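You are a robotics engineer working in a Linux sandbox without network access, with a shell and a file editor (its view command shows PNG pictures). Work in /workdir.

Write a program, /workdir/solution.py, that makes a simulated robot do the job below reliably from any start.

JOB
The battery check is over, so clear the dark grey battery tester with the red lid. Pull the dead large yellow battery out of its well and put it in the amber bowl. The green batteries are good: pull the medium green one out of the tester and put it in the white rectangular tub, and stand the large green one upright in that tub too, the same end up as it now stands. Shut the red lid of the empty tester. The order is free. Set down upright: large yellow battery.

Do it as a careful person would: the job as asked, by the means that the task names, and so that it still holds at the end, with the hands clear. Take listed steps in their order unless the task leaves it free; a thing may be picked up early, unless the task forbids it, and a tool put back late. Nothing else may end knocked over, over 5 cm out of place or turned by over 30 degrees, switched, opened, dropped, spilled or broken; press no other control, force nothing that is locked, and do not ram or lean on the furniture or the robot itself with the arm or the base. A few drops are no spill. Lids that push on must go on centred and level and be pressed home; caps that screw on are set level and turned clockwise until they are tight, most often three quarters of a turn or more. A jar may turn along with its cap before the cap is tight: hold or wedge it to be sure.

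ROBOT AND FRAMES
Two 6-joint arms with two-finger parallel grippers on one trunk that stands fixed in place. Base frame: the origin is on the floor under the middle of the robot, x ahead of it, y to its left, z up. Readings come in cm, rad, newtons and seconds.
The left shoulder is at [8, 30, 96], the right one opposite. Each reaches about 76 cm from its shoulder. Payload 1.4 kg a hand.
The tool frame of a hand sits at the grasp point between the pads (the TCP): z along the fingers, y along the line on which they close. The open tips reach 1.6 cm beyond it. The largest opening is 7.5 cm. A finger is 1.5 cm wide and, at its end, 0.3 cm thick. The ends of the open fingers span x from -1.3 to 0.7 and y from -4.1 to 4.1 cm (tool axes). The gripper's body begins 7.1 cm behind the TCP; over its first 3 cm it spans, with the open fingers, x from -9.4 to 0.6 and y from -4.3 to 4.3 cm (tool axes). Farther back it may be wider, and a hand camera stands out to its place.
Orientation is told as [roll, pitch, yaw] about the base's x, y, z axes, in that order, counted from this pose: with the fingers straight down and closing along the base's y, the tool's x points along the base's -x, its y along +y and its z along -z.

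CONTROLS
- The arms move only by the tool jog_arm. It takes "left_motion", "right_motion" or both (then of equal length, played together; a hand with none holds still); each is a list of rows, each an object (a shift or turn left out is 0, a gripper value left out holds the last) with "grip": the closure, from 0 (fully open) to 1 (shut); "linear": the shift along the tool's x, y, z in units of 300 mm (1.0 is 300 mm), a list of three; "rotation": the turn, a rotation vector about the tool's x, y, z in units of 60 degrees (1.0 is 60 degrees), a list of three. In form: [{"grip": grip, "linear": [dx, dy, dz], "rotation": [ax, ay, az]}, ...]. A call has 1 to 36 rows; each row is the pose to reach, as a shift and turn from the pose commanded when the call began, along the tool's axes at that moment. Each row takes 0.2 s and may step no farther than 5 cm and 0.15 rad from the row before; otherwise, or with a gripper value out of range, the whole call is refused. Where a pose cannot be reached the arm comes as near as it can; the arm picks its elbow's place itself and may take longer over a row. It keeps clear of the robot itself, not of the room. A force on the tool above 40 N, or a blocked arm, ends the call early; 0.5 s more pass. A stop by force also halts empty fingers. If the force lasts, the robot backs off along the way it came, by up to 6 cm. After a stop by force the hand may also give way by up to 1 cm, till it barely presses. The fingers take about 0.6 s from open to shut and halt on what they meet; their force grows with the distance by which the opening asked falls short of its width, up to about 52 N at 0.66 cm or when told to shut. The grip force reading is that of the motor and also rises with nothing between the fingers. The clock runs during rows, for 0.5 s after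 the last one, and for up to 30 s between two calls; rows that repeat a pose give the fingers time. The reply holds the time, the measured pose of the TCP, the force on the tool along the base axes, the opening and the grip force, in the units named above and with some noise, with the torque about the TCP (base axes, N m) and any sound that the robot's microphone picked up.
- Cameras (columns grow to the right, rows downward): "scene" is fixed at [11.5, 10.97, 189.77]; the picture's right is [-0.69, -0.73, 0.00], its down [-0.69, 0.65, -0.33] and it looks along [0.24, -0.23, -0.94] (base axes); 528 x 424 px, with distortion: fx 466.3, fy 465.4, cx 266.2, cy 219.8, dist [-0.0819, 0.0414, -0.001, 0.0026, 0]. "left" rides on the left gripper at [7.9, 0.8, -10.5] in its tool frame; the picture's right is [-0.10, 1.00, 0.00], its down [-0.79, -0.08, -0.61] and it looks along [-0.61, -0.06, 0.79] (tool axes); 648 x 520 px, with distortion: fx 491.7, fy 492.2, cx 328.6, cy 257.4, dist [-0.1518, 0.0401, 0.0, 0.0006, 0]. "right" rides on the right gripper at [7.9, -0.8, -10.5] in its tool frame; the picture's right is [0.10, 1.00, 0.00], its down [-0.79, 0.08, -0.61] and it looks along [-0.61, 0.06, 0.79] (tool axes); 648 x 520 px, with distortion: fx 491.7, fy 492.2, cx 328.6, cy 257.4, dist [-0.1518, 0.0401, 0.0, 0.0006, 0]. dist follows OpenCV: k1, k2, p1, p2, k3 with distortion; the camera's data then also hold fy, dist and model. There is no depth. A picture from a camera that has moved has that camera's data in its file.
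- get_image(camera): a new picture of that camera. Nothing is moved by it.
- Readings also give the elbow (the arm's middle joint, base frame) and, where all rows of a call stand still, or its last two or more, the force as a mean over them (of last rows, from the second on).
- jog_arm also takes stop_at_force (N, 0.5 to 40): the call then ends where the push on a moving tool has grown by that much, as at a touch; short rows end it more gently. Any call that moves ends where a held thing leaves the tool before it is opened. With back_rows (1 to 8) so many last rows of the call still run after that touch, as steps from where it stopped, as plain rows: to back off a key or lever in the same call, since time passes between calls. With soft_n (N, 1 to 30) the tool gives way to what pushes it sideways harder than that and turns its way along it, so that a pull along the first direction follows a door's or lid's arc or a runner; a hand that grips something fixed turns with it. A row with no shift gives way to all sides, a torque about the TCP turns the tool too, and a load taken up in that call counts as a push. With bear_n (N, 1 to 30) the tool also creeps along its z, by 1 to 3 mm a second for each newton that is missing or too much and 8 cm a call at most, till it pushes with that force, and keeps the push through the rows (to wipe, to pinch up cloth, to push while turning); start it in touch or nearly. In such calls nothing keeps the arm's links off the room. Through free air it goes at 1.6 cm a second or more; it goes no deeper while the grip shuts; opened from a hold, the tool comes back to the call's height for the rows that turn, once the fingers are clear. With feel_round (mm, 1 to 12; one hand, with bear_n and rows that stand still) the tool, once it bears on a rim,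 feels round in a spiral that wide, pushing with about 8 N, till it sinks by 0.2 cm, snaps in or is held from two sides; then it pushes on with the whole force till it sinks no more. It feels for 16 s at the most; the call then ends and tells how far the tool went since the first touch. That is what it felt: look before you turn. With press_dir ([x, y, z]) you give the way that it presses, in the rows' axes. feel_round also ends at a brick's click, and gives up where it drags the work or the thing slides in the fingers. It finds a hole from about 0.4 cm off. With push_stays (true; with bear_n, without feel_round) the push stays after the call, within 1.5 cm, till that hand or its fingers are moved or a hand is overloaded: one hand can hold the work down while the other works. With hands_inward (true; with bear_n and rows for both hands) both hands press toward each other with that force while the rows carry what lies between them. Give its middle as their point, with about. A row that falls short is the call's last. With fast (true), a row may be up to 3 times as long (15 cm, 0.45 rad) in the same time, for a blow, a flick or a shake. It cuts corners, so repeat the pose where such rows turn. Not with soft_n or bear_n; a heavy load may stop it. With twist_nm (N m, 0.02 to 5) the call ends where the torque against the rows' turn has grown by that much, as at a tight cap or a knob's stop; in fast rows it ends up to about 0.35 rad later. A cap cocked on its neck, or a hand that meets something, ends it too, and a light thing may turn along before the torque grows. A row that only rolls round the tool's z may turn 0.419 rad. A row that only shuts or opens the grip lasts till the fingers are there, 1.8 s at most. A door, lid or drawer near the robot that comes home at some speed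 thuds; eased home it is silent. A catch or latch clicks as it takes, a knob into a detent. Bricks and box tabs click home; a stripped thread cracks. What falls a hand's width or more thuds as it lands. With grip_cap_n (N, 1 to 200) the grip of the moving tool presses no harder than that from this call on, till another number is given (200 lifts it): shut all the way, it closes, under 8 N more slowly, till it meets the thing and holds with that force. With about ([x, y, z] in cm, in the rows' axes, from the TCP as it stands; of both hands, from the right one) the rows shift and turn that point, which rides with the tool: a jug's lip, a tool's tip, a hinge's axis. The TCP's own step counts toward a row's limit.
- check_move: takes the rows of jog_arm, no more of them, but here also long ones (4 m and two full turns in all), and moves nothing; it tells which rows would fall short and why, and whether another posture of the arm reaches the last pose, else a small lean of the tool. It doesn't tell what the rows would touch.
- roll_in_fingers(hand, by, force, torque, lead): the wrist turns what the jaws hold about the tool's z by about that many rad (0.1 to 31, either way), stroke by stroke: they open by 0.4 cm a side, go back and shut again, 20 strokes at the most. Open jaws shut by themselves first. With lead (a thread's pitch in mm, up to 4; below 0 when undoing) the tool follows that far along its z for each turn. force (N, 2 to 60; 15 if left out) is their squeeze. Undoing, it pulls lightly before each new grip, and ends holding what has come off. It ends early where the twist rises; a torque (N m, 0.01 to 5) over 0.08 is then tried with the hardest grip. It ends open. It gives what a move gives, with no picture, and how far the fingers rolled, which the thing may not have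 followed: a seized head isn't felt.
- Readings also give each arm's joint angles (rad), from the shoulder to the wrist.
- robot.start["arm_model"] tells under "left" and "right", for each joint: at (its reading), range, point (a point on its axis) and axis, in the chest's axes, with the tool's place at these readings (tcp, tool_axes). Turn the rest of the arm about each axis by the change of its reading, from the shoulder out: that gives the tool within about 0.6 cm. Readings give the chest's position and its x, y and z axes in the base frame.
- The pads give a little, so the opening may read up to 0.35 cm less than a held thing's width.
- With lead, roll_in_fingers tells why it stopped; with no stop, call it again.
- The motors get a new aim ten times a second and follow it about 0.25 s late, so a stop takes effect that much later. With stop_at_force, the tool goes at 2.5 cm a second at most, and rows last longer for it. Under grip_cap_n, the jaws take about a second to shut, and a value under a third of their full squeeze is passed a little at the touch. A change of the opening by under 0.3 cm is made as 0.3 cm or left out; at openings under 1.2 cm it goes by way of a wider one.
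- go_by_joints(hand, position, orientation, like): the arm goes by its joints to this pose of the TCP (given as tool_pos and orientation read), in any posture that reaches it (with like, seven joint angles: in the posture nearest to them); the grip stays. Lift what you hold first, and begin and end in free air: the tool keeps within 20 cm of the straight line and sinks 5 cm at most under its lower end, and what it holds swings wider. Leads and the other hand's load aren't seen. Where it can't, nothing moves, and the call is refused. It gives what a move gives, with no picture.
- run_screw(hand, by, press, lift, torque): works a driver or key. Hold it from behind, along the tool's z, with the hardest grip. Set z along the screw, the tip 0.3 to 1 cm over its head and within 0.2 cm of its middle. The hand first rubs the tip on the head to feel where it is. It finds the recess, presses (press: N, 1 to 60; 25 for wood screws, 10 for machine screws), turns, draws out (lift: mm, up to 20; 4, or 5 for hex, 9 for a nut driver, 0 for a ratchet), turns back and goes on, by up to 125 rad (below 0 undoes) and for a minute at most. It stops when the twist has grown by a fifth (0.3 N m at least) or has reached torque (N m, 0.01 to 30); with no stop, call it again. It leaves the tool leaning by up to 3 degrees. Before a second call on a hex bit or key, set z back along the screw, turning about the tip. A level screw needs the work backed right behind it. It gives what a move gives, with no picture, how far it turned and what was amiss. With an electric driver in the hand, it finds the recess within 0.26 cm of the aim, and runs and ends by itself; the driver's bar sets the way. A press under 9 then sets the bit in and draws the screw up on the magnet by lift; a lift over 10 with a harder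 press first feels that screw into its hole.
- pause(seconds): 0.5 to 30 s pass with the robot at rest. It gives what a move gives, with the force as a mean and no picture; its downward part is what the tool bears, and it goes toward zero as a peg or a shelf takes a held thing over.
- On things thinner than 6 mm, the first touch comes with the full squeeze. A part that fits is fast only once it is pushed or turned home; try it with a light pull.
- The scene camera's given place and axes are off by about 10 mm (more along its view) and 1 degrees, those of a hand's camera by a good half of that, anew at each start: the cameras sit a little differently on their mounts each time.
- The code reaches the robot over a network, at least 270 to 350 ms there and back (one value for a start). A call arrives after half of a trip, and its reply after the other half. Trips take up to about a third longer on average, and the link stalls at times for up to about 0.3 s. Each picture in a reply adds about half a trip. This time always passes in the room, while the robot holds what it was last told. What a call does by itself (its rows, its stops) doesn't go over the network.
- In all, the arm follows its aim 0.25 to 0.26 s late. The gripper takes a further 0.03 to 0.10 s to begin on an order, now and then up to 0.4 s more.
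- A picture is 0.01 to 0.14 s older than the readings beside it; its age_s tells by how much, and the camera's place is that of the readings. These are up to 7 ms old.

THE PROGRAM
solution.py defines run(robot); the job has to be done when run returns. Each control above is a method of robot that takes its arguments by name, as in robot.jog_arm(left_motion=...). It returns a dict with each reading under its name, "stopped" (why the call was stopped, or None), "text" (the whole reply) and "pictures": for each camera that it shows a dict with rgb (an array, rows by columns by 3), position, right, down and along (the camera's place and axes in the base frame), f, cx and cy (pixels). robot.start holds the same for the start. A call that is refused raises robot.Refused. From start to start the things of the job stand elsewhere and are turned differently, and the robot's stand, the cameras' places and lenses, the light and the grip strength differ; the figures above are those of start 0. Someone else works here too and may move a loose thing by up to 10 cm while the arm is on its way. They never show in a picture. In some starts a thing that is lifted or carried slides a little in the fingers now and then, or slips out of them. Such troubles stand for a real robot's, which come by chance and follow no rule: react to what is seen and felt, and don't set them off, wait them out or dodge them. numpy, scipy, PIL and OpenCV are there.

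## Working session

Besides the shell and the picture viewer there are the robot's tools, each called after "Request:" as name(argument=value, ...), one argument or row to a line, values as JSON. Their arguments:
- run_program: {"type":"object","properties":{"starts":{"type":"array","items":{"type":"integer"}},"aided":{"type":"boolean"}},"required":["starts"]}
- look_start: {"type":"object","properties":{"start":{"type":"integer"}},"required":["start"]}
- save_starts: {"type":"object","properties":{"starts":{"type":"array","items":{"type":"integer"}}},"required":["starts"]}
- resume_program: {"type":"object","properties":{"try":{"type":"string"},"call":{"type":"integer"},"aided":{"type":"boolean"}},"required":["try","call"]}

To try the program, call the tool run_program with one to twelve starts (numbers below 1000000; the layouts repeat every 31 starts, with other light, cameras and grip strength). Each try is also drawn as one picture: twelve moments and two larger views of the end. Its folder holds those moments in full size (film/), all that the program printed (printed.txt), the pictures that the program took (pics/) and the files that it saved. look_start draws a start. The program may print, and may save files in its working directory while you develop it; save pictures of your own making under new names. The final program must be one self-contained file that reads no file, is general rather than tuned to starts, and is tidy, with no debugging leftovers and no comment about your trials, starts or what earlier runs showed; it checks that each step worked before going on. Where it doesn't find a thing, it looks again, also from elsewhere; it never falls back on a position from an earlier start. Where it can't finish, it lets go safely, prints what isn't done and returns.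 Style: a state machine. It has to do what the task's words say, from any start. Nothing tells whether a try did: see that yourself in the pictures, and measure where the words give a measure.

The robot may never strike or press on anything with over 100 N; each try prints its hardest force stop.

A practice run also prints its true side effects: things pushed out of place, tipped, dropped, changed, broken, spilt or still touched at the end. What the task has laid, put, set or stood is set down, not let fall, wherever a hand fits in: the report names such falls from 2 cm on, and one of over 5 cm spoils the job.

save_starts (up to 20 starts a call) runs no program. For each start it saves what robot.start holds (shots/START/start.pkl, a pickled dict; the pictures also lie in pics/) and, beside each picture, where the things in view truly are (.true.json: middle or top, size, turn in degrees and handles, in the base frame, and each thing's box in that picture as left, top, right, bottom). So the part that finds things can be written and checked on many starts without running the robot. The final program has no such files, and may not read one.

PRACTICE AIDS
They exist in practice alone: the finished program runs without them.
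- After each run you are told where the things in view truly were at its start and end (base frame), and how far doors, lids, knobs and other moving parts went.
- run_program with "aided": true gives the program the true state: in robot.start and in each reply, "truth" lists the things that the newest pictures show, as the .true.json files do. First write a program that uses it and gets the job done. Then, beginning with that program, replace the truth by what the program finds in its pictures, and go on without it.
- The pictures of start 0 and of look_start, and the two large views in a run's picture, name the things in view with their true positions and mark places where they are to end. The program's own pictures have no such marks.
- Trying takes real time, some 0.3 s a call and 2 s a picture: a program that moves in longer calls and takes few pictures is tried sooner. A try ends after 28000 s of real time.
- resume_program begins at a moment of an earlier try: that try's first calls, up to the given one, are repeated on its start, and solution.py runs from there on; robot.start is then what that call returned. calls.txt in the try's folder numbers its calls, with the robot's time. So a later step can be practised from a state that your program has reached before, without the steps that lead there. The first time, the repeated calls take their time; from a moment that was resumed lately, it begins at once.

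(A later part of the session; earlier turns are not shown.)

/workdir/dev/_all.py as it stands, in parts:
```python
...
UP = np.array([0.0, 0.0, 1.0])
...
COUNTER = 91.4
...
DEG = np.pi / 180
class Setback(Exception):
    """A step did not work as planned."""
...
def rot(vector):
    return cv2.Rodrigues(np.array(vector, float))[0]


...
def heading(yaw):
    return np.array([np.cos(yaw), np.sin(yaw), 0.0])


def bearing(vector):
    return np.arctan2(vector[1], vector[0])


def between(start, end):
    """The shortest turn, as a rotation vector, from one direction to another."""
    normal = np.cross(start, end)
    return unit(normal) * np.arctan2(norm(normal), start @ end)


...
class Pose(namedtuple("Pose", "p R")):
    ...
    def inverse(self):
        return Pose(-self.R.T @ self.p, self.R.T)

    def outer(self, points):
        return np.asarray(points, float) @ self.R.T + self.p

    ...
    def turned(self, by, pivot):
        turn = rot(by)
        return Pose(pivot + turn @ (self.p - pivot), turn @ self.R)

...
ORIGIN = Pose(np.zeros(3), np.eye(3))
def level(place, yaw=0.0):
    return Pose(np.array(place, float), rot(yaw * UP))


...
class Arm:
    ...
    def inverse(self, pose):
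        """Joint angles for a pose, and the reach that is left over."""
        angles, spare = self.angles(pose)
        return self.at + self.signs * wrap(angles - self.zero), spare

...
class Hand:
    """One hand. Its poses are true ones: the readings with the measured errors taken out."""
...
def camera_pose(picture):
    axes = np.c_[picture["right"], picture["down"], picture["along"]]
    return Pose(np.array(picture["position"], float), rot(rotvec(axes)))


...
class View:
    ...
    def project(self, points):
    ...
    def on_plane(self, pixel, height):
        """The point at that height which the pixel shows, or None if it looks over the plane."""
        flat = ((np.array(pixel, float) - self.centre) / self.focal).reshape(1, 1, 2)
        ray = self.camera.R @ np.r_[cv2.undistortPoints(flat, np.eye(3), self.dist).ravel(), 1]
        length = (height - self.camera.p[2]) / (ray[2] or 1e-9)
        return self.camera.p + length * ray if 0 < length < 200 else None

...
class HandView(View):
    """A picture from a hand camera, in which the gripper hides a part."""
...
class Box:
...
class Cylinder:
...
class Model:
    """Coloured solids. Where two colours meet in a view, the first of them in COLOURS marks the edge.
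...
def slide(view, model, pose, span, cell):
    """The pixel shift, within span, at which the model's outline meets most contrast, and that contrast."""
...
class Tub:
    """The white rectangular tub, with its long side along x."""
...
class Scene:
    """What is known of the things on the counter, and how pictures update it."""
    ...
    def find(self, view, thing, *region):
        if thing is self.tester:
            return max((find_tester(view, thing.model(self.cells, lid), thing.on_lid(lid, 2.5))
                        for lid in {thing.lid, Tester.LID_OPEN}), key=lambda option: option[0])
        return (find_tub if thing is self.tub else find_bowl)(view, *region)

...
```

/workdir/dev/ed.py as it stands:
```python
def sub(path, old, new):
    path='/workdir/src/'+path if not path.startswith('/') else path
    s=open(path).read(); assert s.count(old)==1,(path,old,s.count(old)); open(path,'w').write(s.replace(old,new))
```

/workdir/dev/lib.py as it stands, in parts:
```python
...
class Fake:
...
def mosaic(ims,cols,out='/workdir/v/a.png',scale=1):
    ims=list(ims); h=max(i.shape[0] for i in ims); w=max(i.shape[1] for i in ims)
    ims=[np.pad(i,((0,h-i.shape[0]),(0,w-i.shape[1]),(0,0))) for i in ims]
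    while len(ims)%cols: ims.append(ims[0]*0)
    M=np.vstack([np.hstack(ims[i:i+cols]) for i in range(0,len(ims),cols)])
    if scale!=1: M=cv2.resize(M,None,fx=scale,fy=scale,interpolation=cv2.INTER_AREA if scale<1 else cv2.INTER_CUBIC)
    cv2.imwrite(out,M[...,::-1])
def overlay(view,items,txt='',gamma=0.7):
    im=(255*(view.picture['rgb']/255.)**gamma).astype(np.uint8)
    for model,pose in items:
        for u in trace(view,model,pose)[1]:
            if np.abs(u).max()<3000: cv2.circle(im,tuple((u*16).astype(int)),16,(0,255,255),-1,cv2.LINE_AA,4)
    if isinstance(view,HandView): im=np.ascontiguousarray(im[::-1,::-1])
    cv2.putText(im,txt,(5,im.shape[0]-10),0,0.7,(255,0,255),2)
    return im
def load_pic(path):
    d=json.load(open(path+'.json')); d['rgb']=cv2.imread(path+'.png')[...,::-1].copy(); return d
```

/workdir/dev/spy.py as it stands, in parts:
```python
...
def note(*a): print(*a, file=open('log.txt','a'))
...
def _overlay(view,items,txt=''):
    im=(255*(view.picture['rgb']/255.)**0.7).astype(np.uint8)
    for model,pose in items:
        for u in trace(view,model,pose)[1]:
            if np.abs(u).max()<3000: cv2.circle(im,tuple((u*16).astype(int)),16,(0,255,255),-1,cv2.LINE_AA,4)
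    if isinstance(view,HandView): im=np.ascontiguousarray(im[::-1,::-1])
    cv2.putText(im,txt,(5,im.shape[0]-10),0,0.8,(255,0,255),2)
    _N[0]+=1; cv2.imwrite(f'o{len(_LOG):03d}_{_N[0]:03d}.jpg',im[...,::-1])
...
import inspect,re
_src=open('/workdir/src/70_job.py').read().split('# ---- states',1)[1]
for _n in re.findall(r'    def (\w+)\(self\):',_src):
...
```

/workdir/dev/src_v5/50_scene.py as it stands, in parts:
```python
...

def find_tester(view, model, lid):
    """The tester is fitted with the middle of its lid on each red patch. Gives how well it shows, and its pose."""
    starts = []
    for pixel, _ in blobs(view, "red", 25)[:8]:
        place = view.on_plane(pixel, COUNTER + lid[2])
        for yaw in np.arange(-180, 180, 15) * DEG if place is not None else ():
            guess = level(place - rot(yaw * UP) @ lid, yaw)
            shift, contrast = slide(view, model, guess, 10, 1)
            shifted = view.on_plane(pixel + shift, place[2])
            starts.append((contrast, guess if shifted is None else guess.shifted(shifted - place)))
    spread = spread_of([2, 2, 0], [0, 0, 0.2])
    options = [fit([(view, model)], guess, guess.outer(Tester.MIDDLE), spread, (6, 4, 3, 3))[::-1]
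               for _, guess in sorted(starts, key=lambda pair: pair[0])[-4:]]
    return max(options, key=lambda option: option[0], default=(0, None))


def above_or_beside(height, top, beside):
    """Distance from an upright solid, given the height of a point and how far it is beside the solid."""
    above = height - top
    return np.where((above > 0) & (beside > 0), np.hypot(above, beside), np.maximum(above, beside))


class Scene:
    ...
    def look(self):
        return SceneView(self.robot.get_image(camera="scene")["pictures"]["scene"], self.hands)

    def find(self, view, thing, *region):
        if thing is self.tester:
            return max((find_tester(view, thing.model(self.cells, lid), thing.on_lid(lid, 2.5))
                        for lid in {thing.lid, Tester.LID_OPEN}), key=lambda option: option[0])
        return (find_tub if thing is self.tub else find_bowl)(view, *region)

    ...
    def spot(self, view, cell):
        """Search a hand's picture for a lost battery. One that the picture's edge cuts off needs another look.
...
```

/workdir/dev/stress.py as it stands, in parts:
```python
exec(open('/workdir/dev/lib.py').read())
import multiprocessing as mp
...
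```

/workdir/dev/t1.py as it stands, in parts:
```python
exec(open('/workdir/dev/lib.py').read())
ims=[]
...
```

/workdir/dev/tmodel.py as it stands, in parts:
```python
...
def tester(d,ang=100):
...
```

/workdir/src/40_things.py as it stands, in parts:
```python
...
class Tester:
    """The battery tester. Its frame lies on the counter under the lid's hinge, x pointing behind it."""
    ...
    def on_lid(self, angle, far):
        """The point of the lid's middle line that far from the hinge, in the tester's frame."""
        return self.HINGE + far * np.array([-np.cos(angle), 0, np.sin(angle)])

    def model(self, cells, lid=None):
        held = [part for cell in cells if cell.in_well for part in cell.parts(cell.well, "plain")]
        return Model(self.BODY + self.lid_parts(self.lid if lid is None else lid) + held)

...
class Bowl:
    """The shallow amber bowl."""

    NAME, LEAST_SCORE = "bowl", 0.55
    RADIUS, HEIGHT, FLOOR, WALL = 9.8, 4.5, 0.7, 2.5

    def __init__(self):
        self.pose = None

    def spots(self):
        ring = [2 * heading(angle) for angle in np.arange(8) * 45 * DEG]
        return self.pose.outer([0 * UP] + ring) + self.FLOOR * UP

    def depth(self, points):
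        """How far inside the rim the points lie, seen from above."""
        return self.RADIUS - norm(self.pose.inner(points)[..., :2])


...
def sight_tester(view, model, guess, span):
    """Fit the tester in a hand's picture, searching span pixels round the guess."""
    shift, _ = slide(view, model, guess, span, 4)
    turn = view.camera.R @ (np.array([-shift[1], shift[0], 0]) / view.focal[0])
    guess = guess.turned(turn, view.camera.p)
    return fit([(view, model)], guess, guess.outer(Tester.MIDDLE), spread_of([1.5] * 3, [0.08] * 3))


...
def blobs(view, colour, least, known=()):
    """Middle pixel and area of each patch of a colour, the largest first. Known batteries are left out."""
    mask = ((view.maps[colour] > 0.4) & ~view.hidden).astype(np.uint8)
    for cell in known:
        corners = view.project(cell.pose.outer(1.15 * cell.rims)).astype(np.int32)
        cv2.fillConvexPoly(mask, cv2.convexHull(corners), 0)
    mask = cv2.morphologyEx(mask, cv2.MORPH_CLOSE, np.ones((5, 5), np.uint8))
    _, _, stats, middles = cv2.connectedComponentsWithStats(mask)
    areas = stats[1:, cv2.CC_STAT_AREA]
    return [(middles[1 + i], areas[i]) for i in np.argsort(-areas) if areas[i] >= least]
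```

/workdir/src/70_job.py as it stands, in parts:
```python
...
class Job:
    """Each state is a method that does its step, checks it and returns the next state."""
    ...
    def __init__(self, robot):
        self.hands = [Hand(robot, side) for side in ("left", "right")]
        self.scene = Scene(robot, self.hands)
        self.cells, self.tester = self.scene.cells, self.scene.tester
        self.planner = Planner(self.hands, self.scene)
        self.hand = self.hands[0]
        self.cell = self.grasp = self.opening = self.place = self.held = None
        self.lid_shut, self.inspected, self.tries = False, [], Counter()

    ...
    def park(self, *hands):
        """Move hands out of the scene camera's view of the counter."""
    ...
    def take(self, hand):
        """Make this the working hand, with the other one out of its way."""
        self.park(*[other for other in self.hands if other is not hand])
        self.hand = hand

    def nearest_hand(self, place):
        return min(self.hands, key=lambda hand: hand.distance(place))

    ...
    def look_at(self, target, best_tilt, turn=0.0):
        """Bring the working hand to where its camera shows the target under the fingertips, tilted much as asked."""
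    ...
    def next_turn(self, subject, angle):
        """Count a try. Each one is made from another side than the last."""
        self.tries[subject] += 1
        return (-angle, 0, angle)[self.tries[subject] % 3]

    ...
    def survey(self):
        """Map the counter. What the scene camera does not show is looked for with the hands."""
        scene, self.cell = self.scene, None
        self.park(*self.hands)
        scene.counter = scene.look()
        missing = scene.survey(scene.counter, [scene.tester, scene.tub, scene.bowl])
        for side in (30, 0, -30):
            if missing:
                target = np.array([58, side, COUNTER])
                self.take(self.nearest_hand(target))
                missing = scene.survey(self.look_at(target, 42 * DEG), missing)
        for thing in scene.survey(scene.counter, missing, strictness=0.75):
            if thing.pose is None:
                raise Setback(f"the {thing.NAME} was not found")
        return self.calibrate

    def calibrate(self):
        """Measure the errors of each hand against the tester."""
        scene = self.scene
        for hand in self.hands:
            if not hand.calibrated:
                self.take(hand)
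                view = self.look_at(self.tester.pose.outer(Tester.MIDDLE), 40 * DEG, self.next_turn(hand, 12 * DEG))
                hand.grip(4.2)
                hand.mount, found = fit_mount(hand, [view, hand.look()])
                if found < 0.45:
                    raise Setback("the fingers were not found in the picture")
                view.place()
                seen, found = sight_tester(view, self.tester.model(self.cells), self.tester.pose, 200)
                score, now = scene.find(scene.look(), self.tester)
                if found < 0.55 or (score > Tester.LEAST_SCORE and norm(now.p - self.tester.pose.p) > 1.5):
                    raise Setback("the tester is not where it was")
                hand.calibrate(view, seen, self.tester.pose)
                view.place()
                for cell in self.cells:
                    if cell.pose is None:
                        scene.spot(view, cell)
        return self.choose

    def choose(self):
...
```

View /workdir/v/a.png

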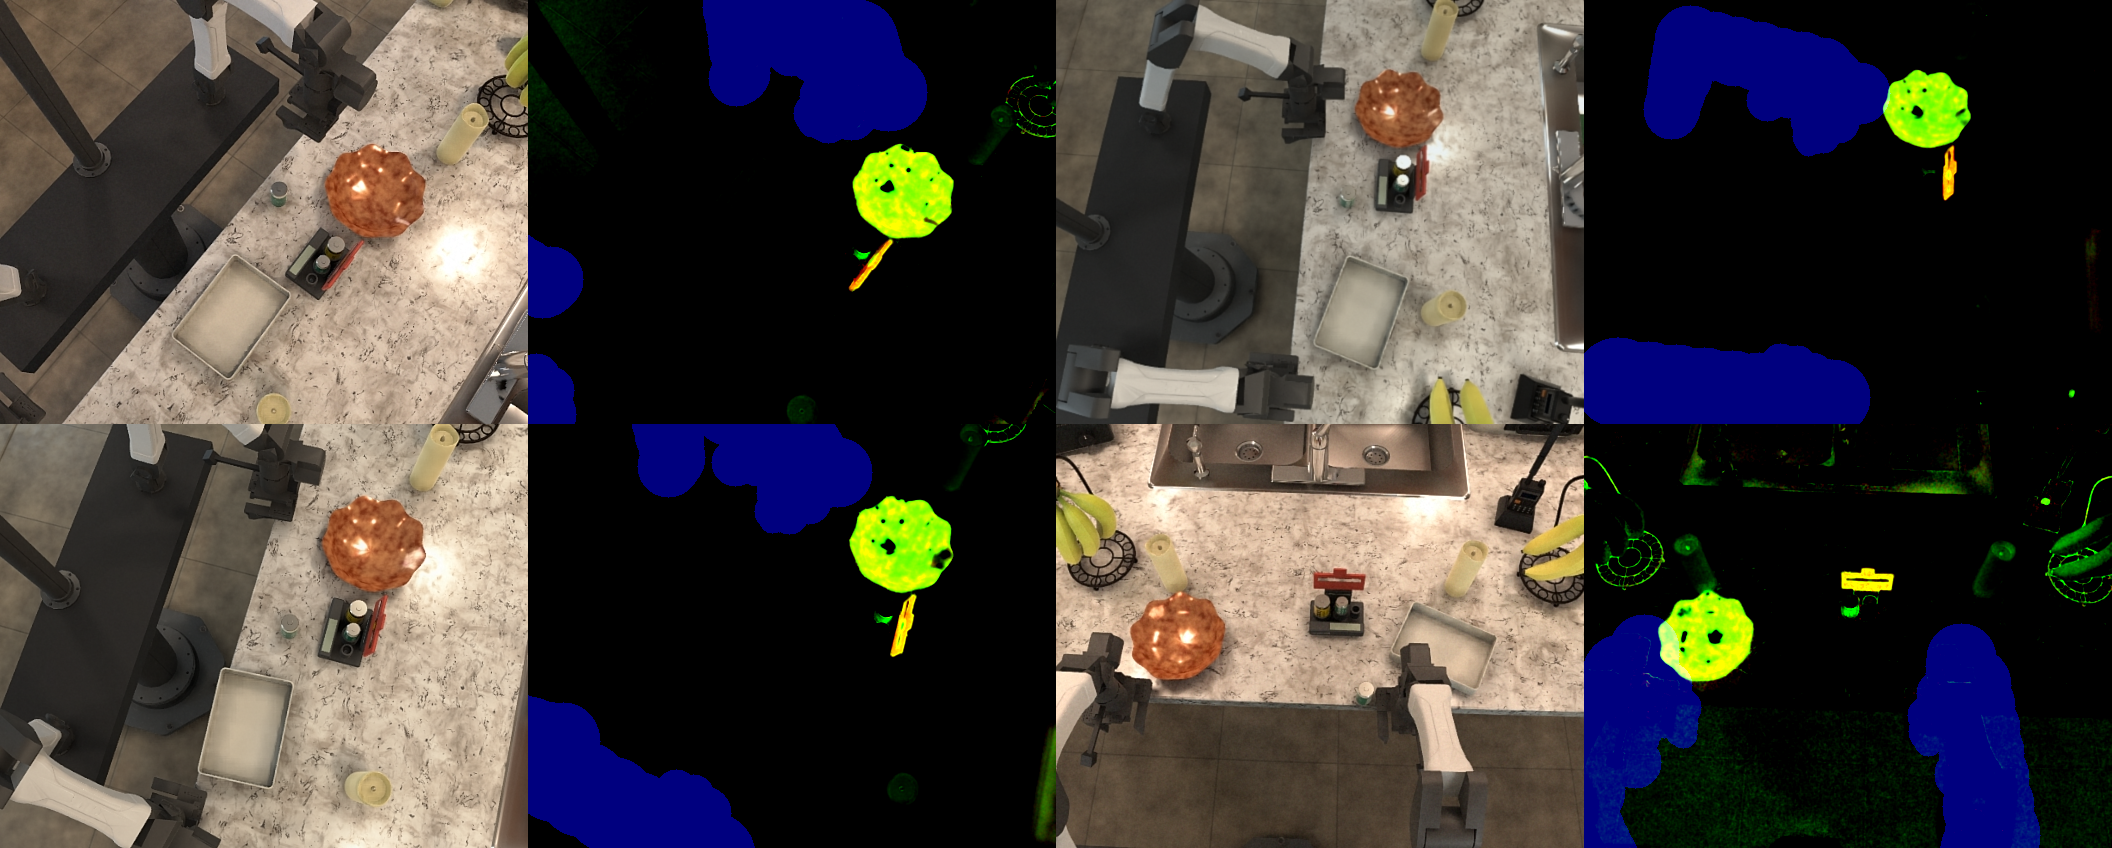

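```bash
cd /workdir && cp -r src dev/src_v6 && python3 - <<'EOF'
import sys; sys.path.insert(0,'/workdir/dev')
from ed import sub
sub('40_things.py','''    RADIUS, HEIGHT, FLOOR, WALL = 9.8, 4.5, 0.7, 2.5

    def __init__(self):
        self.pose = None
''','''    RADIUS, HEIGHT, FLOOR, WALL = 9.8, 4.5, 0.7, 2.5

    def __init__(self):
        self.pose = None
        self.rims = np.array([9.2 * heading(angle) + 4 * UP for angle in np.arange(16) * 22.5 * DEG])
''')
sub('40_things.py','''Known batteries are left out."""
    mask = ((view.maps[colour] > 0.4) & ~view.hidden).astype(np.uint8)
    for cell in known:
        corners = view.project(cell.pose.outer(1.15 * cell.rims)).astype(np.int32)''','''The known things are left out."""
    mask = ((view.maps[colour] > 0.4) & ~view.hidden).astype(np.uint8)
    for thing in known:
        corners = view.project(thing.pose.outer(1.15 * thing.rims)).astype(np.int32)''')
sub('50_scene.py','''def find_tester(view, model, lid):
    """The tester is fitted with the middle of its lid on each red patch. Gives how well it shows, and its pose."""
    starts = []
    for pixel, _ in blobs(view, "red", 25)[:8]:''','''def find_tester(view, model, lid, known):
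    """The tester is fitted with the middle of its lid on each red patch. Gives how well it shows, and its pose."""
    starts = []
    for pixel, _ in blobs(view, "red", 25, known)[:8]:''')
sub('50_scene.py','''def above_or_beside(''','''def spot_tester(view, model, lid, known):
    """The same for a hand's picture, whose camera may be tilted otherwise than it is read."""
    starts = []
    for (pixel, _), yaw, error in product(blobs(view, "red", 300)[:4], np.arange(-60, 61, 15) * DEG, (-3, 0, 3)):
        place = view.on_plane(pixel, COUNTER + lid[2] + error)
        if place is not None:
            guess = level(place - rot(yaw * UP) @ lid, yaw)
            starts.append((slide(view, model, guess, 48, 4)[1], guess))
    sights = [sight_tester(view, model, guess, 48) for _, guess in sorted(starts, key=lambda pair: pair[0])[-6:]]
    pose, found = max(sights, key=lambda pair: pair[1], default=(ORIGIN, 0))
    pose = pose.turned(between(pose.R[:, 2], UP), view.camera.p)
    return found, level(np.r_[pose.p[:2], COUNTER], bearing(pose.R[:, 0]))


def above_or_beside(''')
sub('50_scene.py','''            return max((find_tester(view, thing.model(self.cells, lid), thing.on_lid(lid, 2.5))
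                        for lid in {thing.lid, Tester.LID_OPEN}), key=lambda option: option[0])''','''            finder = spot_tester if isinstance(view, HandView) else find_tester
            reddish = [self.bowl] if self.bowl.pose else []
            return max((finder(view, thing.model(self.cells, lid), thing.on_lid(lid, 2.5), reddish)
                        for lid in {thing.lid, Tester.LID_OPEN}), key=lambda option: option[0])''')
EOF
OMP_NUM_THREADS=1 timeout 560 python3 dev/stress.py > dev/stress1.txt; grep -c . dev/stress1.txt; grep '\*\*\*\|none' dev/stress1.txt; awk -F'|' '{split($4,a," "); print a[2]}' dev/stress1.txt | sort -n | head -12 | tr '\n' ' '; ls runs/056_start23/pics | head -30
```

```text
100
  94 ( 1) | bowl 0.89 e 4.0 0.1s  | tub 0.64 e 4.1 1.1s  *** | tester 0.72 e 4.0 0.7s 
 168 (13) | bowl 0.81 e 2.4 0.1s  | tub 0.25 e39.0 1.2s HID *** | tester 0.80 e 3.0 0.7s 
0.61 0.62 0.63 0.64 0.65 0.65 0.66 0.67 0.67 0.68 0.68 0.69 000_left.json
000_left.png
000_right.json
000_right.png
000_scene.json
000_scene.png
007_scene.json
007_scene.png
009_left.json
009_left.png
012_left.json
012_left.png
016_right.json
016_right.png
019_scene.json
019_scene.png
021_left.json
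021_left.png
024_left.json
024_left.png
029_right.json
029_right.png
032_scene.json
032_scene.png
034_left.json
034_left.png
038_left.json
038_left.png
042_right.json
042_right.png
```

```bash
cd /workdir && cat > dev/t2.py <<'EOF'
exec(open('/workdir/dev/lib.py').read())
R=Fake(23); hands={s:Hand(R,s) for s in('left','right')}; sc=Scene(R,list(hands.values()))
ims=[]
for nm in ('009_left','012_left','016_right','021_left','024_left','029_right'):
    pic=load_pic('/workdir/runs/056_start23/pics/'+nm); h=hands[nm.split('_')[1]]
    j=h.arm.inverse(camera_pose(pic)@h.told_mount.inverse())[0]
    v=HandView(pic,h,j); t=time.time()
    s,P=sc.find(v,sc.tester); print(nm,round(s,2),P.p,round(bearing(P.R[:,0])/DEG),round(time.time()-t,1))
    ims.append(overlay(v,[(sc.tester.model(sc.cells),P)],f'{nm} {s:.2f}'))
mosaic(ims,3)
EOF
python3 dev/t2.py
```

```text
009_left 0.82 [56.56  9.87 91.4 ] 1 2.5
012_left 0.87 [56.3  10.28 91.4 ] 0 1.8
016_right 0.35 [153.    65.23  91.4 ] -29 1.4
021_left 0.83 [56.51  9.9  91.4 ] 1 2.6
024_left 0.87 [56.3  10.34 91.4 ] 0 1.9
029_right 0.34 [151.27  64.47  91.4 ] -28 1.4
```

View /workdir/v/a.png

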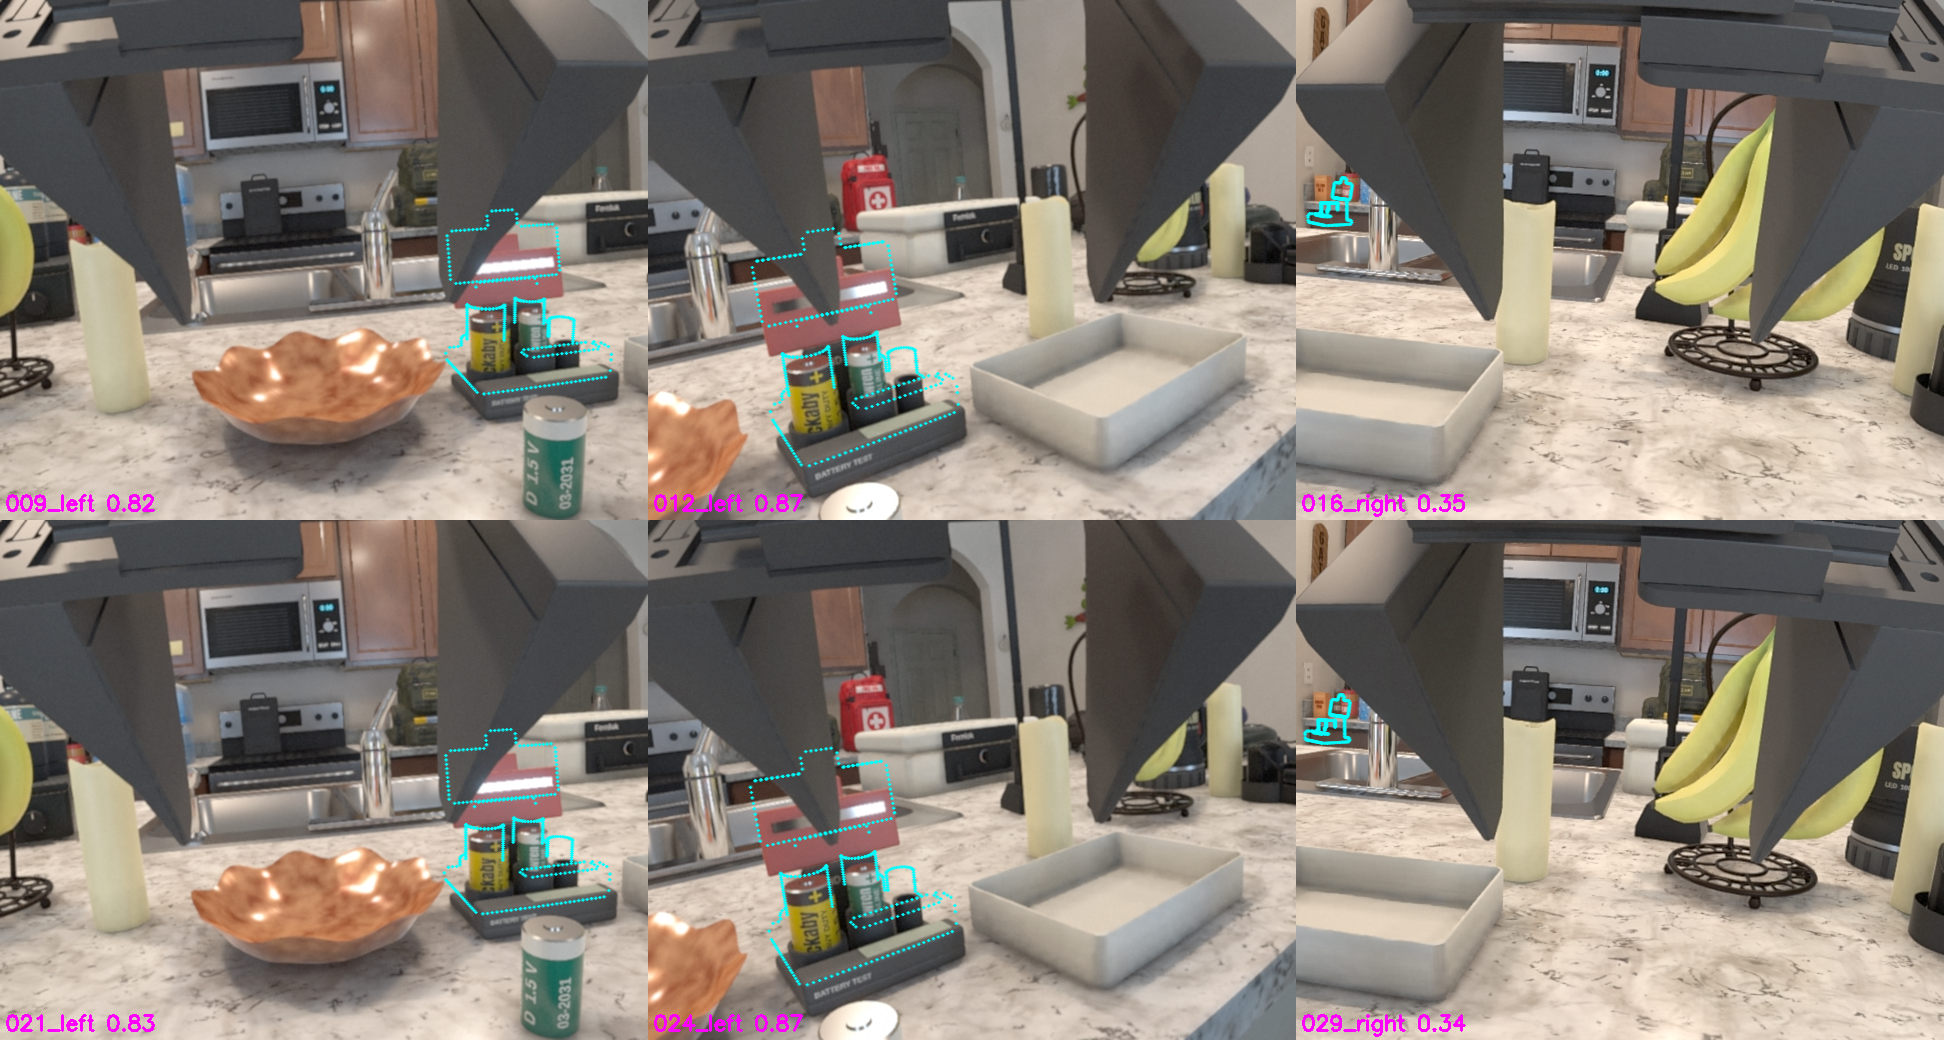

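```bash
cd /workdir && python3 - <<'EOF'
import sys; sys.path.insert(0,'/workdir/dev')
from ed import sub
sub('50_scene.py','''product(blobs(view, "red", 300)[:4], np.arange(-60, 61, 15) * DEG, (-3, 0, 3)):''','''product(blobs(view, "red", 300, known)[:4], range(-60, 61, 15), (-3, 0, 3)):''')
sub('50_scene.py','''            guess = level(place - rot(yaw * UP) @ lid, yaw)
            starts.append((slide(view, model, guess, 48, 4)[1], guess))''','''            guess = level(place - rot(yaw * DEG * UP) @ lid, yaw * DEG)
            starts.append((slide(view, model, guess, 48, 4)[1], guess))''')
sub('70_job.py','''        """Map the counter. What the scene camera does not show is looked for with the hands."""
        scene, self.cell = self.scene, None
        self.park(*self.hands)
        scene.counter = scene.look()
        missing = scene.survey(scene.counter, [scene.tester, scene.tub, scene.bowl])
        for side in (30, 0, -30):
            if missing:
                target = np.array([58, side, COUNTER])
                self.take(self.nearest_hand(target))
                missing = scene.survey(self.look_at(target, 42 * DEG), missing)
        for thing in scene.survey(scene.counter, missing, strictness=0.75):
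            if thing.pose is None:
                raise Setback(f"the {thing.NAME} was not found")
        return self.calibrate
''','''        """Map the counter with the scene camera."""
        scene, self.cell = self.scene, None
        self.park(*self.hands)
        scene.counter = scene.look()
        self.missing = scene.survey(scene.counter, [scene.bowl, scene.tub, scene.tester])
        return self.look_round if scene.tester in self.missing else self.calibrate

    def look_round(self):
        """Look with the hands for what the scene camera does not show well: the tester first, as it calibrates them."""
        scene, turn = self.scene, self.next_turn("round", 15 * DEG)
        sought = [self.tester] if self.tester in self.missing else self.missing
        self.missing = [thing for thing in self.missing if thing not in sought]
        for side in (0, 15, 30, -15, -30):
            if sought:
                target = np.array([56, side, COUNTER])
                self.take(self.nearest_hand(target))
                sought = scene.survey(self.look_at(target, 25 * DEG, turn), sought)
        for thing in scene.survey(scene.counter, sought, strictness=0.75):
            if thing.pose is None:
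                raise Setback(f"the {thing.NAME} was not found")
        return self.calibrate
''')
sub('70_job.py','''                for cell in self.cells:
                    if cell.pose is None:
                        scene.spot(view, cell)
        return self.choose
''','''                for cell in self.cells:
                    if cell.pose is None and not self.missing:
                        scene.spot(view, cell)
        return self.look_round if self.missing else self.choose
''')
sub('70_job.py','''        self.lid_shut, self.inspected, self.tries = False, [], Counter()''','''        self.lid_shut, self.missing, self.inspected, self.tries = False, [], [], Counter()''')
EOF
cat > dev/blind.py <<'EOF'


# dev: the scene camera fails to find the three things at the first survey
_find=Scene.find; _B=[0]
def _blind(self,view,thing,*region):
    s,P=_find(self,view,thing,*region)
    if isinstance(view,HandView):
        note('     hand find',thing.NAME,round(float(s),2),P.p[:2],round(bearing(P.R[:,0])/DEG))
        _overlay(view,[(Tub.WALLS if 0 else Model([Box('pale',[-10,-7,0],[10,7,4])]) if thing is self.tub else Model([Cylinder('pale',9.8,4,4.5)]) if thing is self.bowl else self.tester.model([]),P)],f'{thing.NAME} {s:.2f}')
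    elif thing.pose is None: return 0,P
    return s,P
Scene.find=_blind
def _stop(self): raise KeyboardInterrupt
Job.choose=lambda self: None
EOF
./mk.sh dev/blind.py
```

```text
2159 solution.py
```

Request:
run_program(
  starts=[23,1,13],
)

```text
start 23: the program ran to its end; ended at 59 s after 23 calls; force stops 0; side effects: none; picture: runs/062_start23/film.png
truly, at the start (base frame, cm): large battery middle [52.0, 13.4, 95.6], turned -90.0 degrees; amber bowl middle [51.6, 28.3, 93.6], turned 89.0 degrees; medium battery middle [52.0, 9.2, 96.2], turned -90.0 degrees; battery tub middle [44.2, -8.8, 93.4], turned 91.0 degrees; large battery middle [36.3, 16.3, 94.4], turned 145.0 degrees; battery tester lid middle [55.4, 10.0, 101.3], turned to 100.0 degrees (shut 0.0, open 100.0); headlamp head middle [46.0, -58.9, 95.0], turned to 0.0 degrees (shut 0.0, open 60.0); battery tester middle [51.2, 10.0, 95.0], turned -90.0 degrees; led candle middle [59.1, 47.4, 99.4], turned 10.0 degrees; headlamp band middle [54.0, -65.7, 93.1], its own corners [[48.3, -63.0, 91.5], [49.1, -55.4, 91.5], [49.1, -55.4, 94.7], [48.3, -63.0, 94.7]], 18% lying open; banana stand middle [65.2, -40.8, 106.5], turned -90.0 degrees
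truly, at the end (base frame, cm): large battery middle [52.0, 13.4, 95.6], turned -90.0 degrees; amber bowl middle [51.6, 28.3, 93.6], turned 89.0 degrees; medium battery middle [52.0, 9.2, 96.2], turned -90.0 degrees; battery tub middle [44.2, -8.8, 93.4], turned 91.0 degrees; large battery middle [36.3, 16.3, 94.4], turned 145.0 degrees; battery tester lid middle [55.4, 10.0, 101.3], turned to 100.0 degrees (shut 0.0, open 100.0); battery tester middle [51.2, 10.0, 95.0], turned -90.0 degrees; headlamp switch middle [46.7, -59.0, 98.2], slid to -0.0 (shut 0.0, open 0.2); headlamp head middle [46.0, -58.9, 95.0], turned to 0.0 degrees (shut 0.0, open 60.0); headlamp middle [50.4, -59.4, 95.8], turned -96.0 degrees; led candle middle [60.6, -17.7, 99.3], turned 60.0 degrees; led candle middle [59.1, 47.4, 99.4], turned 10.0 degrees; bunch of bananas middle [62.8, -42.6, 107.7], turned -90.0 degrees; led candle middle [59.4, -58.5, 100.6], turned 110.0 degrees; short flashlight switch middle [44.9, -73.9, 95.8], slid to -0.0 (shut 0.0, open 0.2); headlamp band middle [54.0, -65.7, 93.1], its own corners [[48.3, -63.0, 91.5], [49.1, -55.4, 91.5], [49.1, -55.4, 94.7], [48.3, -63.0, 94.7]], 18% lying open
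truly, parts that move: battery tester lid turns from 0 (shut) to 100 (open) degrees: 100 at the start, 100 to 100 on the way, 100 at the end; headlamp head turns from 0 (shut) to 60 (open) degrees: 0 at the start, 0 to 0 on the way, 0 at the end; headlamp switch slides from 0 (shut) to 2 (open) mm: -0 at the start, -0 to -0 on the way, -0 at the end; short flashlight switch slides from 0 (shut) to 2 (open) mm: -0 at the start, -0 to -0 on the way, -0 at the end
Not done: the large green battery is not set down upright in the tub; the large yellow battery is not set down upright in the bowl; the medium green battery is not set down in the tub; the lid is not shut

start 1: the program ran to its end; ended at 90 s after 37 calls; force stops 0; side effects: none; picture: runs/062_start1/film.png
truly, at the start (base frame, cm): large battery middle [67.0, 18.4, 95.6], turned -90.0 degrees; amber bowl middle [66.9, 36.1, 93.6], turned -91.0 degrees; medium battery middle [67.0, 14.2, 96.2], turned -90.0 degrees; battery tub middle [58.6, -10.3, 93.4], turned 84.0 degrees; large battery middle [49.9, 5.0, 94.4], turned -103.0 degrees; battery tester lid middle [70.4, 15.0, 101.3], turned to 100.0 degrees (shut 0.0, open 100.0); battery tester middle [66.2, 15.0, 95.0], turned -90.0 degrees; led candle middle [75.6, -12.7, 99.3], turned 60.0 degrees; led candle middle [74.1, 52.4, 99.4], turned 10.0 degrees; bunch of bananas middle [77.8, -37.6, 107.7], turned -90.0 degrees; banana stand middle [80.2, -35.8, 106.5], turned -90.0 degrees
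truly, at the end (base frame, cm): large battery middle [67.0, 18.4, 95.6], turned -90.0 degrees; amber bowl middle [66.9, 36.1, 93.6], turned -91.0 degrees; medium battery middle [67.0, 14.2, 96.2], turned -90.0 degrees; battery tub middle [58.6, -10.3, 93.4], turned 84.0 degrees; large battery middle [49.9, 5.0, 94.4], turned -103.0 degrees; battery tester lid middle [70.4, 15.0, 101.3], turned to 100.0 degrees (shut 0.0, open 100.0); led candle middle [75.6, -12.7, 99.3], turned 60.0 degrees; bunch of bananas middle [77.8, -37.6, 107.7], turned -90.0 degrees; banana stand middle [80.2, -35.8, 106.5], turned -90.0 degrees; battery tester middle [66.2, 15.0, 95.0], turned -90.0 degrees
truly, parts that move: battery tester lid turns from 0 (shut) to 100 (open) degrees: 100 at the start, 100 to 100 on the way, 100 at the end; headlamp switch slides from 0 (shut) to 2 (open) mm: -0 at the start, -0 to -0 on the way, -0 at the end; headlamp head turns from 0 (shut) to 60 (open) degrees: 0 at the start, 0 to 0 on the way, 0 at the end
calibrate: the tester is not where it was
Not done: the large green battery is not set down upright in the tub; the large yellow battery is not set down upright in the bowl; the medium green battery is not set down in the tub; the lid is not shut

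start 13: the program ran to its end; ended at 97 s after 39 calls; force stops 0; side effects: none; picture: runs/062_start13/film.png
truly, at the start (base frame, cm): large battery middle [67.0, -11.6, 95.6], turned -90.0 degrees; amber bowl middle [58.9, 18.9, 93.6], turned 4.0 degrees; medium battery middle [67.0, -15.8, 96.2], turned -90.0 degrees; battery tub middle [59.3, -38.1, 93.4], turned 66.0 degrees; large battery middle [48.0, -21.0, 94.4], turned -35.0 degrees; battery tester lid middle [70.4, -15.0, 101.3], turned to 100.0 degrees (shut 0.0, open 100.0); battery tester middle [66.2, -15.0, 95.0], turned -90.0 degrees; petroleum jelly tub middle [50.4, 60.3, 96.1], turned -88.0 degrees; led candle middle [74.1, 22.4, 99.4], turned 10.0 degrees; led candle middle [75.6, -42.7, 99.3], turned 60.0 degrees; bunch of bananas middle [77.6, 41.3, 108.7], turned -90.0 degrees; banana stand middle [80.1, 40.7, 106.5], turned -90.0 degrees
truly, at the end (base frame, cm): large battery middle [67.0, -11.6, 95.6], turned -90.0 degrees; amber bowl middle [58.9, 18.9, 93.6], turned 4.0 degrees; medium battery middle [67.0, -15.8, 96.2], turned -90.0 degrees; battery tub middle [59.3, -38.1, 93.4], turned 66.0 degrees; large battery middle [48.0, -21.0, 94.4], turned -35.0 degrees; battery tester lid middle [70.4, -15.0, 101.3], turned to 100.0 degrees (shut 0.0, open 100.0); battery tester middle [66.2, -15.0, 95.0], turned -90.0 degrees; led candle middle [75.6, -42.7, 99.3], turned 60.0 degrees; petroleum jelly tub middle [50.4, 60.3, 96.1], turned -88.0 degrees
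truly, parts that move: battery tester lid turns from 0 (shut) to 100 (open) degrees: 100 at the start, 100 to 100 on the way, 100 at the end
calibrate: the tester is not where it was
Not done: the large green battery is not set down upright in the tub; the large yellow battery is not set down upright in the bowl; the medium green battery is not set down in the tub; the lid is not shut
```

```bash
cd /workdir && for s in 23 1 13; do echo "--- $s"; grep -v 'read=' runs/062_start$s/log.txt | cut -c1-150; done; ls runs/062_start1/*.jpg; cat dev/ovs.py
```

```text
--- 23
== survey  
[5] pic scene 
     find_bowl 0.83 [52.25 27.75] 0
     find_tub 0.70 [44.75 -9.5 ] 92
     find_tester 0.26 [55.15 25.21] -104
== look_round  
[7] pic left 
     fit [54.67 10.66 90.21] up=[0.06 0.   1.  ] f=0.76 
     fit [54.62 10.67 90.22] up=[ 0.07 -0.    1.  ] f=0.74 
     fit [54.63 10.67 90.22] up=[0.07 0.   1.  ] f=0.74 
     fit [54.62 10.71 90.22] up=[ 0.07 -0.    1.  ] f=0.75 
     fit [54.63 10.7  90.22] up=[ 0.07 -0.    1.  ] f=0.75 
     fit [54.63 10.7  90.22] up=[ 0.07 -0.    1.  ] f=0.75 
     hand find tester 0.76 [56.02 10.68] 1
== calibrate  
[9] pic left 
[11] pic left 
     fit [0.02 0.1  0.01] up=[ 0.   -0.01  1.  ] f=0.62 
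     fit [55.1  10.55 89.66] up=[ 0.06 -0.    1.  ] f=0.87 
[12] pic scene 
     find_tester 0.23 [52.22 26.48] -103
[15] pic right 
[17] pic right 
     fit [ 0.27 -0.36  0.24] up=[ 0.01 -0.    1.  ] f=0.71 
     fit [55.07 10.78 91.29] up=[ 0.02 -0.01  1.  ] f=0.77 
[18] pic scene 
     find_tester 0.24 [54.25 22.21] -76
== look_round  
[21] pic left 
     find_bowl 0.16 [80.   29.25] 0
     hand find bowl 0.16 [80.   29.25] 0
     find_tub 0.54 [45.  -8.5] 92
     hand find tub 0.54 [45.  -8.5] 92
[23] pic left 
     find_bowl 0.74 [52.25 28.75] 0
     hand find bowl 0.74 [52.25 28.75] 0
== calibrate  
== choose  
--- 1
== survey  
[7] pic scene 
     find_bowl 0.84 [66.5  36.75] 0
     find_tub 0.70 [58.  -9.5] 84
     find_tester 0.76 [69.69 15.57] 1
== look_round  
[9] pic left 
     fit [68.27 10.53 89.35] up=[0.16 0.16 0.97] f=0.30 
     fit [69.03 10.3  88.61] up=[0.12 0.03 0.99] f=0.27 
     fit [69.92 13.22 88.89] up=[0.05 0.04 1.  ] f=0.84 
     fit [69.9  13.25 88.9 ] up=[0.05 0.04 1.  ] f=0.81 
     fit [69.91 13.23 88.89] up=[0.05 0.04 1.  ] f=0.84 
     fit [69.9  13.24 88.9 ] up=[0.05 0.04 1.  ] f=0.82 
     hand find tester 0.84 [71.1  14.17] -2
== calibrate  
[11] pic left 
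[13] pic left 
     fit [-0.08 -0.66  0.71] up=[ 0. -0.  1.] f=0.63 
     fit [69.91 14.28 90.51] up=[0.05 0.03 1.  ] f=0.83 
[14] pic scene 
     find_tester 0.73 [69.7  15.57] 1
!! SETBACK calibrate the tester is not where it was
== recover  
== survey  
[16] pic scene 
     find_bowl 0.84 [66.5  36.75] 0
     find_tub 0.70 [58.  -9.5] 84
     find_tester 0.76 [69.69 15.57] 1
== calibrate  
[18] pic left 
[20] pic left 
     fit [-0.09 -0.66  0.72] up=[ 0. -0.  1.] f=0.66 
     fit [69.77 14.02 90.17] up=[0.06 0.04 1.  ] f=0.88 
[21] pic scene 
     find_tester 0.76 [69.69 15.57] 1
[24] pic right 
[26] pic right 
     fit [ 0.35 -0.13 -0.99] up=[-0.  0.  1.] f=0.69 
     fit [70.02 16.18 91.13] up=[0.01 0.02 1.  ] f=0.88 
[27] pic scene 
     find_tester 0.75 [69.69 15.57] 1
== look_round  
[30] pic left 
     find_bowl 0.21 [80.  20.5] 0
     hand find bowl 0.21 [80.  20.5] 0
     find_tub 0.40 [54.   -9.75] 80
     hand find tub 0.4 [54.   -9.75] 80
[32] pic left 
     find_bowl 0.64 [66.25 36.5 ] 0
     hand find bowl 0.64 [66.25 36.5 ] 0
     find_tub 0.38 [69.5 17. ] 0
     hand find tub 0.38 [69.5 17. ] 0
[34] pic left 
     find_tub 0.27 [68.75 10.  ] 172
     hand find tub 0.27 [68.75 10.  ] 172
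[37] pic right 
     find_tub 0.55 [ 56.5  -10.75] 84
     hand find tub 0.55 [ 56.5  -10.75] 84
== calibrate  
== choose  
--- 13
== survey  
[7] pic scene 
     find_bowl 0.76 [59. 21.] 0
     find_tub 0.59 [ 58.75 -36.75] 64
     find_tester 0.66 [ 70.02 -13.66] -2
== look_round  
[9] pic left 
     fit [ 79.53 -23.29  87.44] up=[ 0.04 -0.    1.  ] f=0.35 
     fit [ 69.48 -17.1   91.8 ] up=[0.03 0.02 1.  ] f=0.89 
     fit [ 68.58 -10.92  92.08] up=[ 0.12 -0.09  0.99] f=0.40 
     fit [ 69.49 -17.1   91.81] up=[0.03 0.02 1.  ] f=0.88 
     fit [ 69.5  -17.09  91.81] up=[0.03 0.01 1.  ] f=0.88 
     fit [ 69.49 -17.09  91.81] up=[0.03 0.02 1.  ] f=0.88 
     hand find tester 0.89 [ 70.11 -16.79] 0
== calibrate  
[11] pic left 
[13] pic left 
     fit [-0.25 -1.02 -0.3 ] up=[ 0.01 -0.01  1.  ] f=0.63 
     fit [ 70.26 -15.99  91.91] up=[0.02 0.02 1.  ] f=0.82 
[14] pic scene 
     find_tester 0.66 [ 70.03 -13.65] -2
!! SETBACK calibrate the tester is not where it was
== recover  
== survey  
[16] pic scene 
     find_bowl 0.76 [59. 21.] 0
     find_tub 0.59 [ 58.75 -36.75] 64
     find_tester 0.65 [ 70.02 -13.65] -2
== calibrate  
[18] pic left 
[20] pic left 
     fit [-0.25 -1.02 -0.31] up=[ 0.01 -0.01  1.  ] f=0.64 
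     fit [ 70.21 -15.9   91.81] up=[0.03 0.02 1.  ] f=0.81 
[21] pic scene 
     find_tester 0.65 [ 70.02 -13.66] -2
[24] pic right 
[26] pic right 
     fit [-0.6  -0.41  0.64] up=[-0.  0.  1.] f=0.64 
     fit [ 70.64 -14.75  91.67] up=[ 0.   -0.04  1.  ] f=0.86 
[27] pic scene 
     find_tester 0.67 [ 70.02 -13.65] -2
== look_round  
[30] pic left 
     find_bowl 0.69 [58.5 20. ] 0
     hand find bowl 0.69 [58.5 20. ] 0
     find_tub 0.40 [ 59. -31.] 152
     hand find tub 0.4 [ 59. -31.] 152
[32] pic left 
     find_tub 0.33 [ 65.   -15.25] 144
     hand find tub 0.33 [ 65.   -15.25] 144
[34] pic left 
     find_tub 0.26 [73.75 53.25] 40
     hand find tub 0.26 [73.75 53.25] 40
[37] pic right 
     find_tub 0.31 [73.  47.5] 60
     hand find tub 0.31 [73.  47.5] 60
[39] pic right 
     find_tub 0.58 [ 58.75 -37.25] 64
     hand find tub 0.58 [ 58.75 -37.25] 64
== calibrate  
== choose  
runs/062_start1/o009_001.jpg
runs/062_start1/o009_002.jpg
runs/062_start1/o009_003.jpg
runs/062_start1/o009_004.jpg
runs/062_start1/o009_005.jpg
runs/062_start1/o009_006.jpg
runs/062_start1/o009_007.jpg
runs/062_start1/o013_008.jpg
runs/062_start1/o013_009.jpg
runs/062_start1/o020_010.jpg
runs/062_start1/o020_011.jpg
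runs/062_start1/o026_012.jpg
runs/062_start1/o026_013.jpg
runs/062_start1/o030_014.jpg
runs/062_start1/o030_015.jpg
runs/062_start1/o032_016.jpg
runs/062_start1/o032_017.jpg
runs/062_start1/o034_018.jpg
runs/062_start1/o037_019.jpg
import sys,glob,cv2,numpy as np
ims=[]; cols=int(sys.argv[1])
for a in sys.argv[2:]:
    d,ns=a.split(':')
    for n in ns.split(','):
        for f in sorted(glob.glob(f'/workdir/runs/{d}/o{int(n):03d}_*.jpg'))[:1]:
            im=cv2.imread(f); im=np.pad(im,((0,520-im.shape[0]),(0,648-im.shape[1]),(0,0))); cv2.putText(im,d[4:],(5,25),0,0.8,(255,0,255),2); ims.append(im)
while len(ims)%cols: ims.append(ims[0]*0)
M=np.vstack([np.hstack(ims[i:i+cols]) for i in range(0,len(ims),cols)]); s=min(1,1500/M.shape[1])
cv2.imwrite('/workdir/v/a.png',cv2.resize(M,None,fx=s,fy=s,interpolation=cv2.INTER_AREA))
```

```bash
cd /workdir && sed -n 105,140p runs/056_start22/calls.txt | cut -c1-170; ls runs/056_start22/pics/*.png | xargs -n1 basename | tr '\n' ' '; grep -n "==\|route" runs/057_start22/log.txt | sed -n 15,45p | cut -c1-220
```

```text
105 186.9 s jog_arm
106 188.0 s jog_arm
107 189.1 s jog_arm
108 189.4 s get_image
109 192.1 s jog_arm
110 193.8 s jog_arm
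111 196.0 s jog_arm
112 197.1 s jog_arm
113 198.2 s jog_arm
114 199.2 s jog_arm
115 200.3 s jog_arm
116 200.8 s get_image
117 201.4 s get_image
118 205.3 s jog_arm
119 206.8 s jog_arm
120 208.5 s jog_arm
121 210.2 s jog_arm
122 215.4 s jog_arm
123 215.9 s get_image
124 218.0 s get_image
125 222.7 s jog_arm
126 223.1 s get_image
127 224.7 s jog_arm
128 225.1 s get_image
129 230.1 s jog_arm
130 234.9 s jog_arm
131 235.3 s get_image
132 241.2 s jog_arm
133 241.5 s get_image
134 244.5 s jog_arm
135 244.8 s get_image
136 248.0 s jog_arm
137 248.3 s get_image
138 251.5 s jog_arm
139 251.9 s get_image
140 253.6 s jog_arm
000_left.png 000_right.png 000_scene.png 009_scene.png 012_left.png 014_left.png 015_scene.png 020_right.png 022_right.png 023_scene.png 024_scene.png 028_left.png 033_right.png 037_right.png 042_right.png 046_right.png 053_right.png 054_scene.png 057_right.png 058_scene.png 072_right.png 077_left.png 080_left.png 085_left.png 094_left.png 095_scene.png 097_left.png 098_scene.png 113_left.png 117_left.png 124_left.png 131_left.png 140_left.png 141_scene.png 148_scene.png 149_scene.png 151_left.png 153_left.png 157_right.png 159_right.png 162_right.png 164_right.png 166_right.png 168_right.png 171_scene.png 172_scene.png 174_left.png 176_left.png 178_left.png 181_left.png 183_left.png 185_left.png 189_left.png 199_scene.png 200_scene.png 202_left.png 204_left.png 206_left.png 209_left.png 211_left.png 213_left.png 218_right.png 230_scene.png 231_scene.png 233_left.png 235_left.png 237_scene.png 238_scene.png 240_left.png 242_left.png 244_left.png 247_left.png 249_left.png 251_left.png 254_left.png 261_left.png 271_scene.png 272_scene.png 274_left.png 276_left.png 278_left.png 280_scene.png 281_scene.png 283_left.png 285_left.png 287_left.png 289_left.png 292_left.png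 294_scene.png 295_scene.png 297_left.png 299_left.png 301_left.png 304_right.png 306_right.png 308_right.png 311_right.png 313_right.png 315_right.png 319_left.png 324_scene.png 325_scene.png 327_left.png 329_left.png 331_left.png 334_right.png 336_right.png 338_right.png 340_right.png 343_right.png 345_right.png 349_left.png 354_scene.png 355_scene.png 357_left.png 359_left.png 361_left.png 364_right.png 366_right.png 368_right.png 370_right.png 375_left.png 386_scene.png 388_left.png 393_left.png 401_left.png 404_scene.png 406_right.png 409_left.png 109:== choose large green battery 
113:== aim large yellow battery top o4.0 left t 58 tilt 58 yaw -10 slope 0 skew 0 at [68.   19.24 95.65] up [0. 0. 1.]
119:== reach large yellow battery 
134:== close large yellow battery 
136:== lift large yellow battery 
142:== carry large yellow battery 
146:     route [array([ 66.4 ,  20.12, 104.98]), array([ 66.63,  27.68, 104.95]), array([ 66.86,  35.25, 104.92]), array([ 66.86,  35.25, 102.42])]
154:== lower large yellow battery place [66.75 35.25 92.1 ] axis [-0. -0.  1.] c0.0 True held [1.5  0.03 1.01] [-0.84  0.   -0.54]
160:== release large yellow battery 
163:== verify large yellow battery 
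170:== choose large yellow battery 
172:== aim medium green battery top o3.9 left t 60 tilt 60 yaw -13 slope 0 skew 0 at [67.62 15.71 96.42] up [0. 0. 1.]
178:== reach medium green battery 
192:== close medium green battery 
194:== lift medium green battery 
199:== carry medium green battery 
203:     route [array([ 63.05,  16.87, 101.33]), array([ 56.3 ,   1.25, 101.3 ]), array([ 49.55, -14.37, 101.26]), array([ 49.55, -14.37, 101.26])]
210:== lower medium green battery place [ 51.73 -16.51  91.8 ] axis [ 0. -0.  1.] c3.6 True held [ 0.84 -0.01  0.93] [-0.85 -0.01 -0.52]
219:== release medium green battery 
222:== verify medium green battery 
229:== choose medium green battery 
230:== check_lid  
235:== pull_lid  
239:== press_lid  
248:== check_lid  
254:== choose  
255:== inspect  
274:== finish  
```

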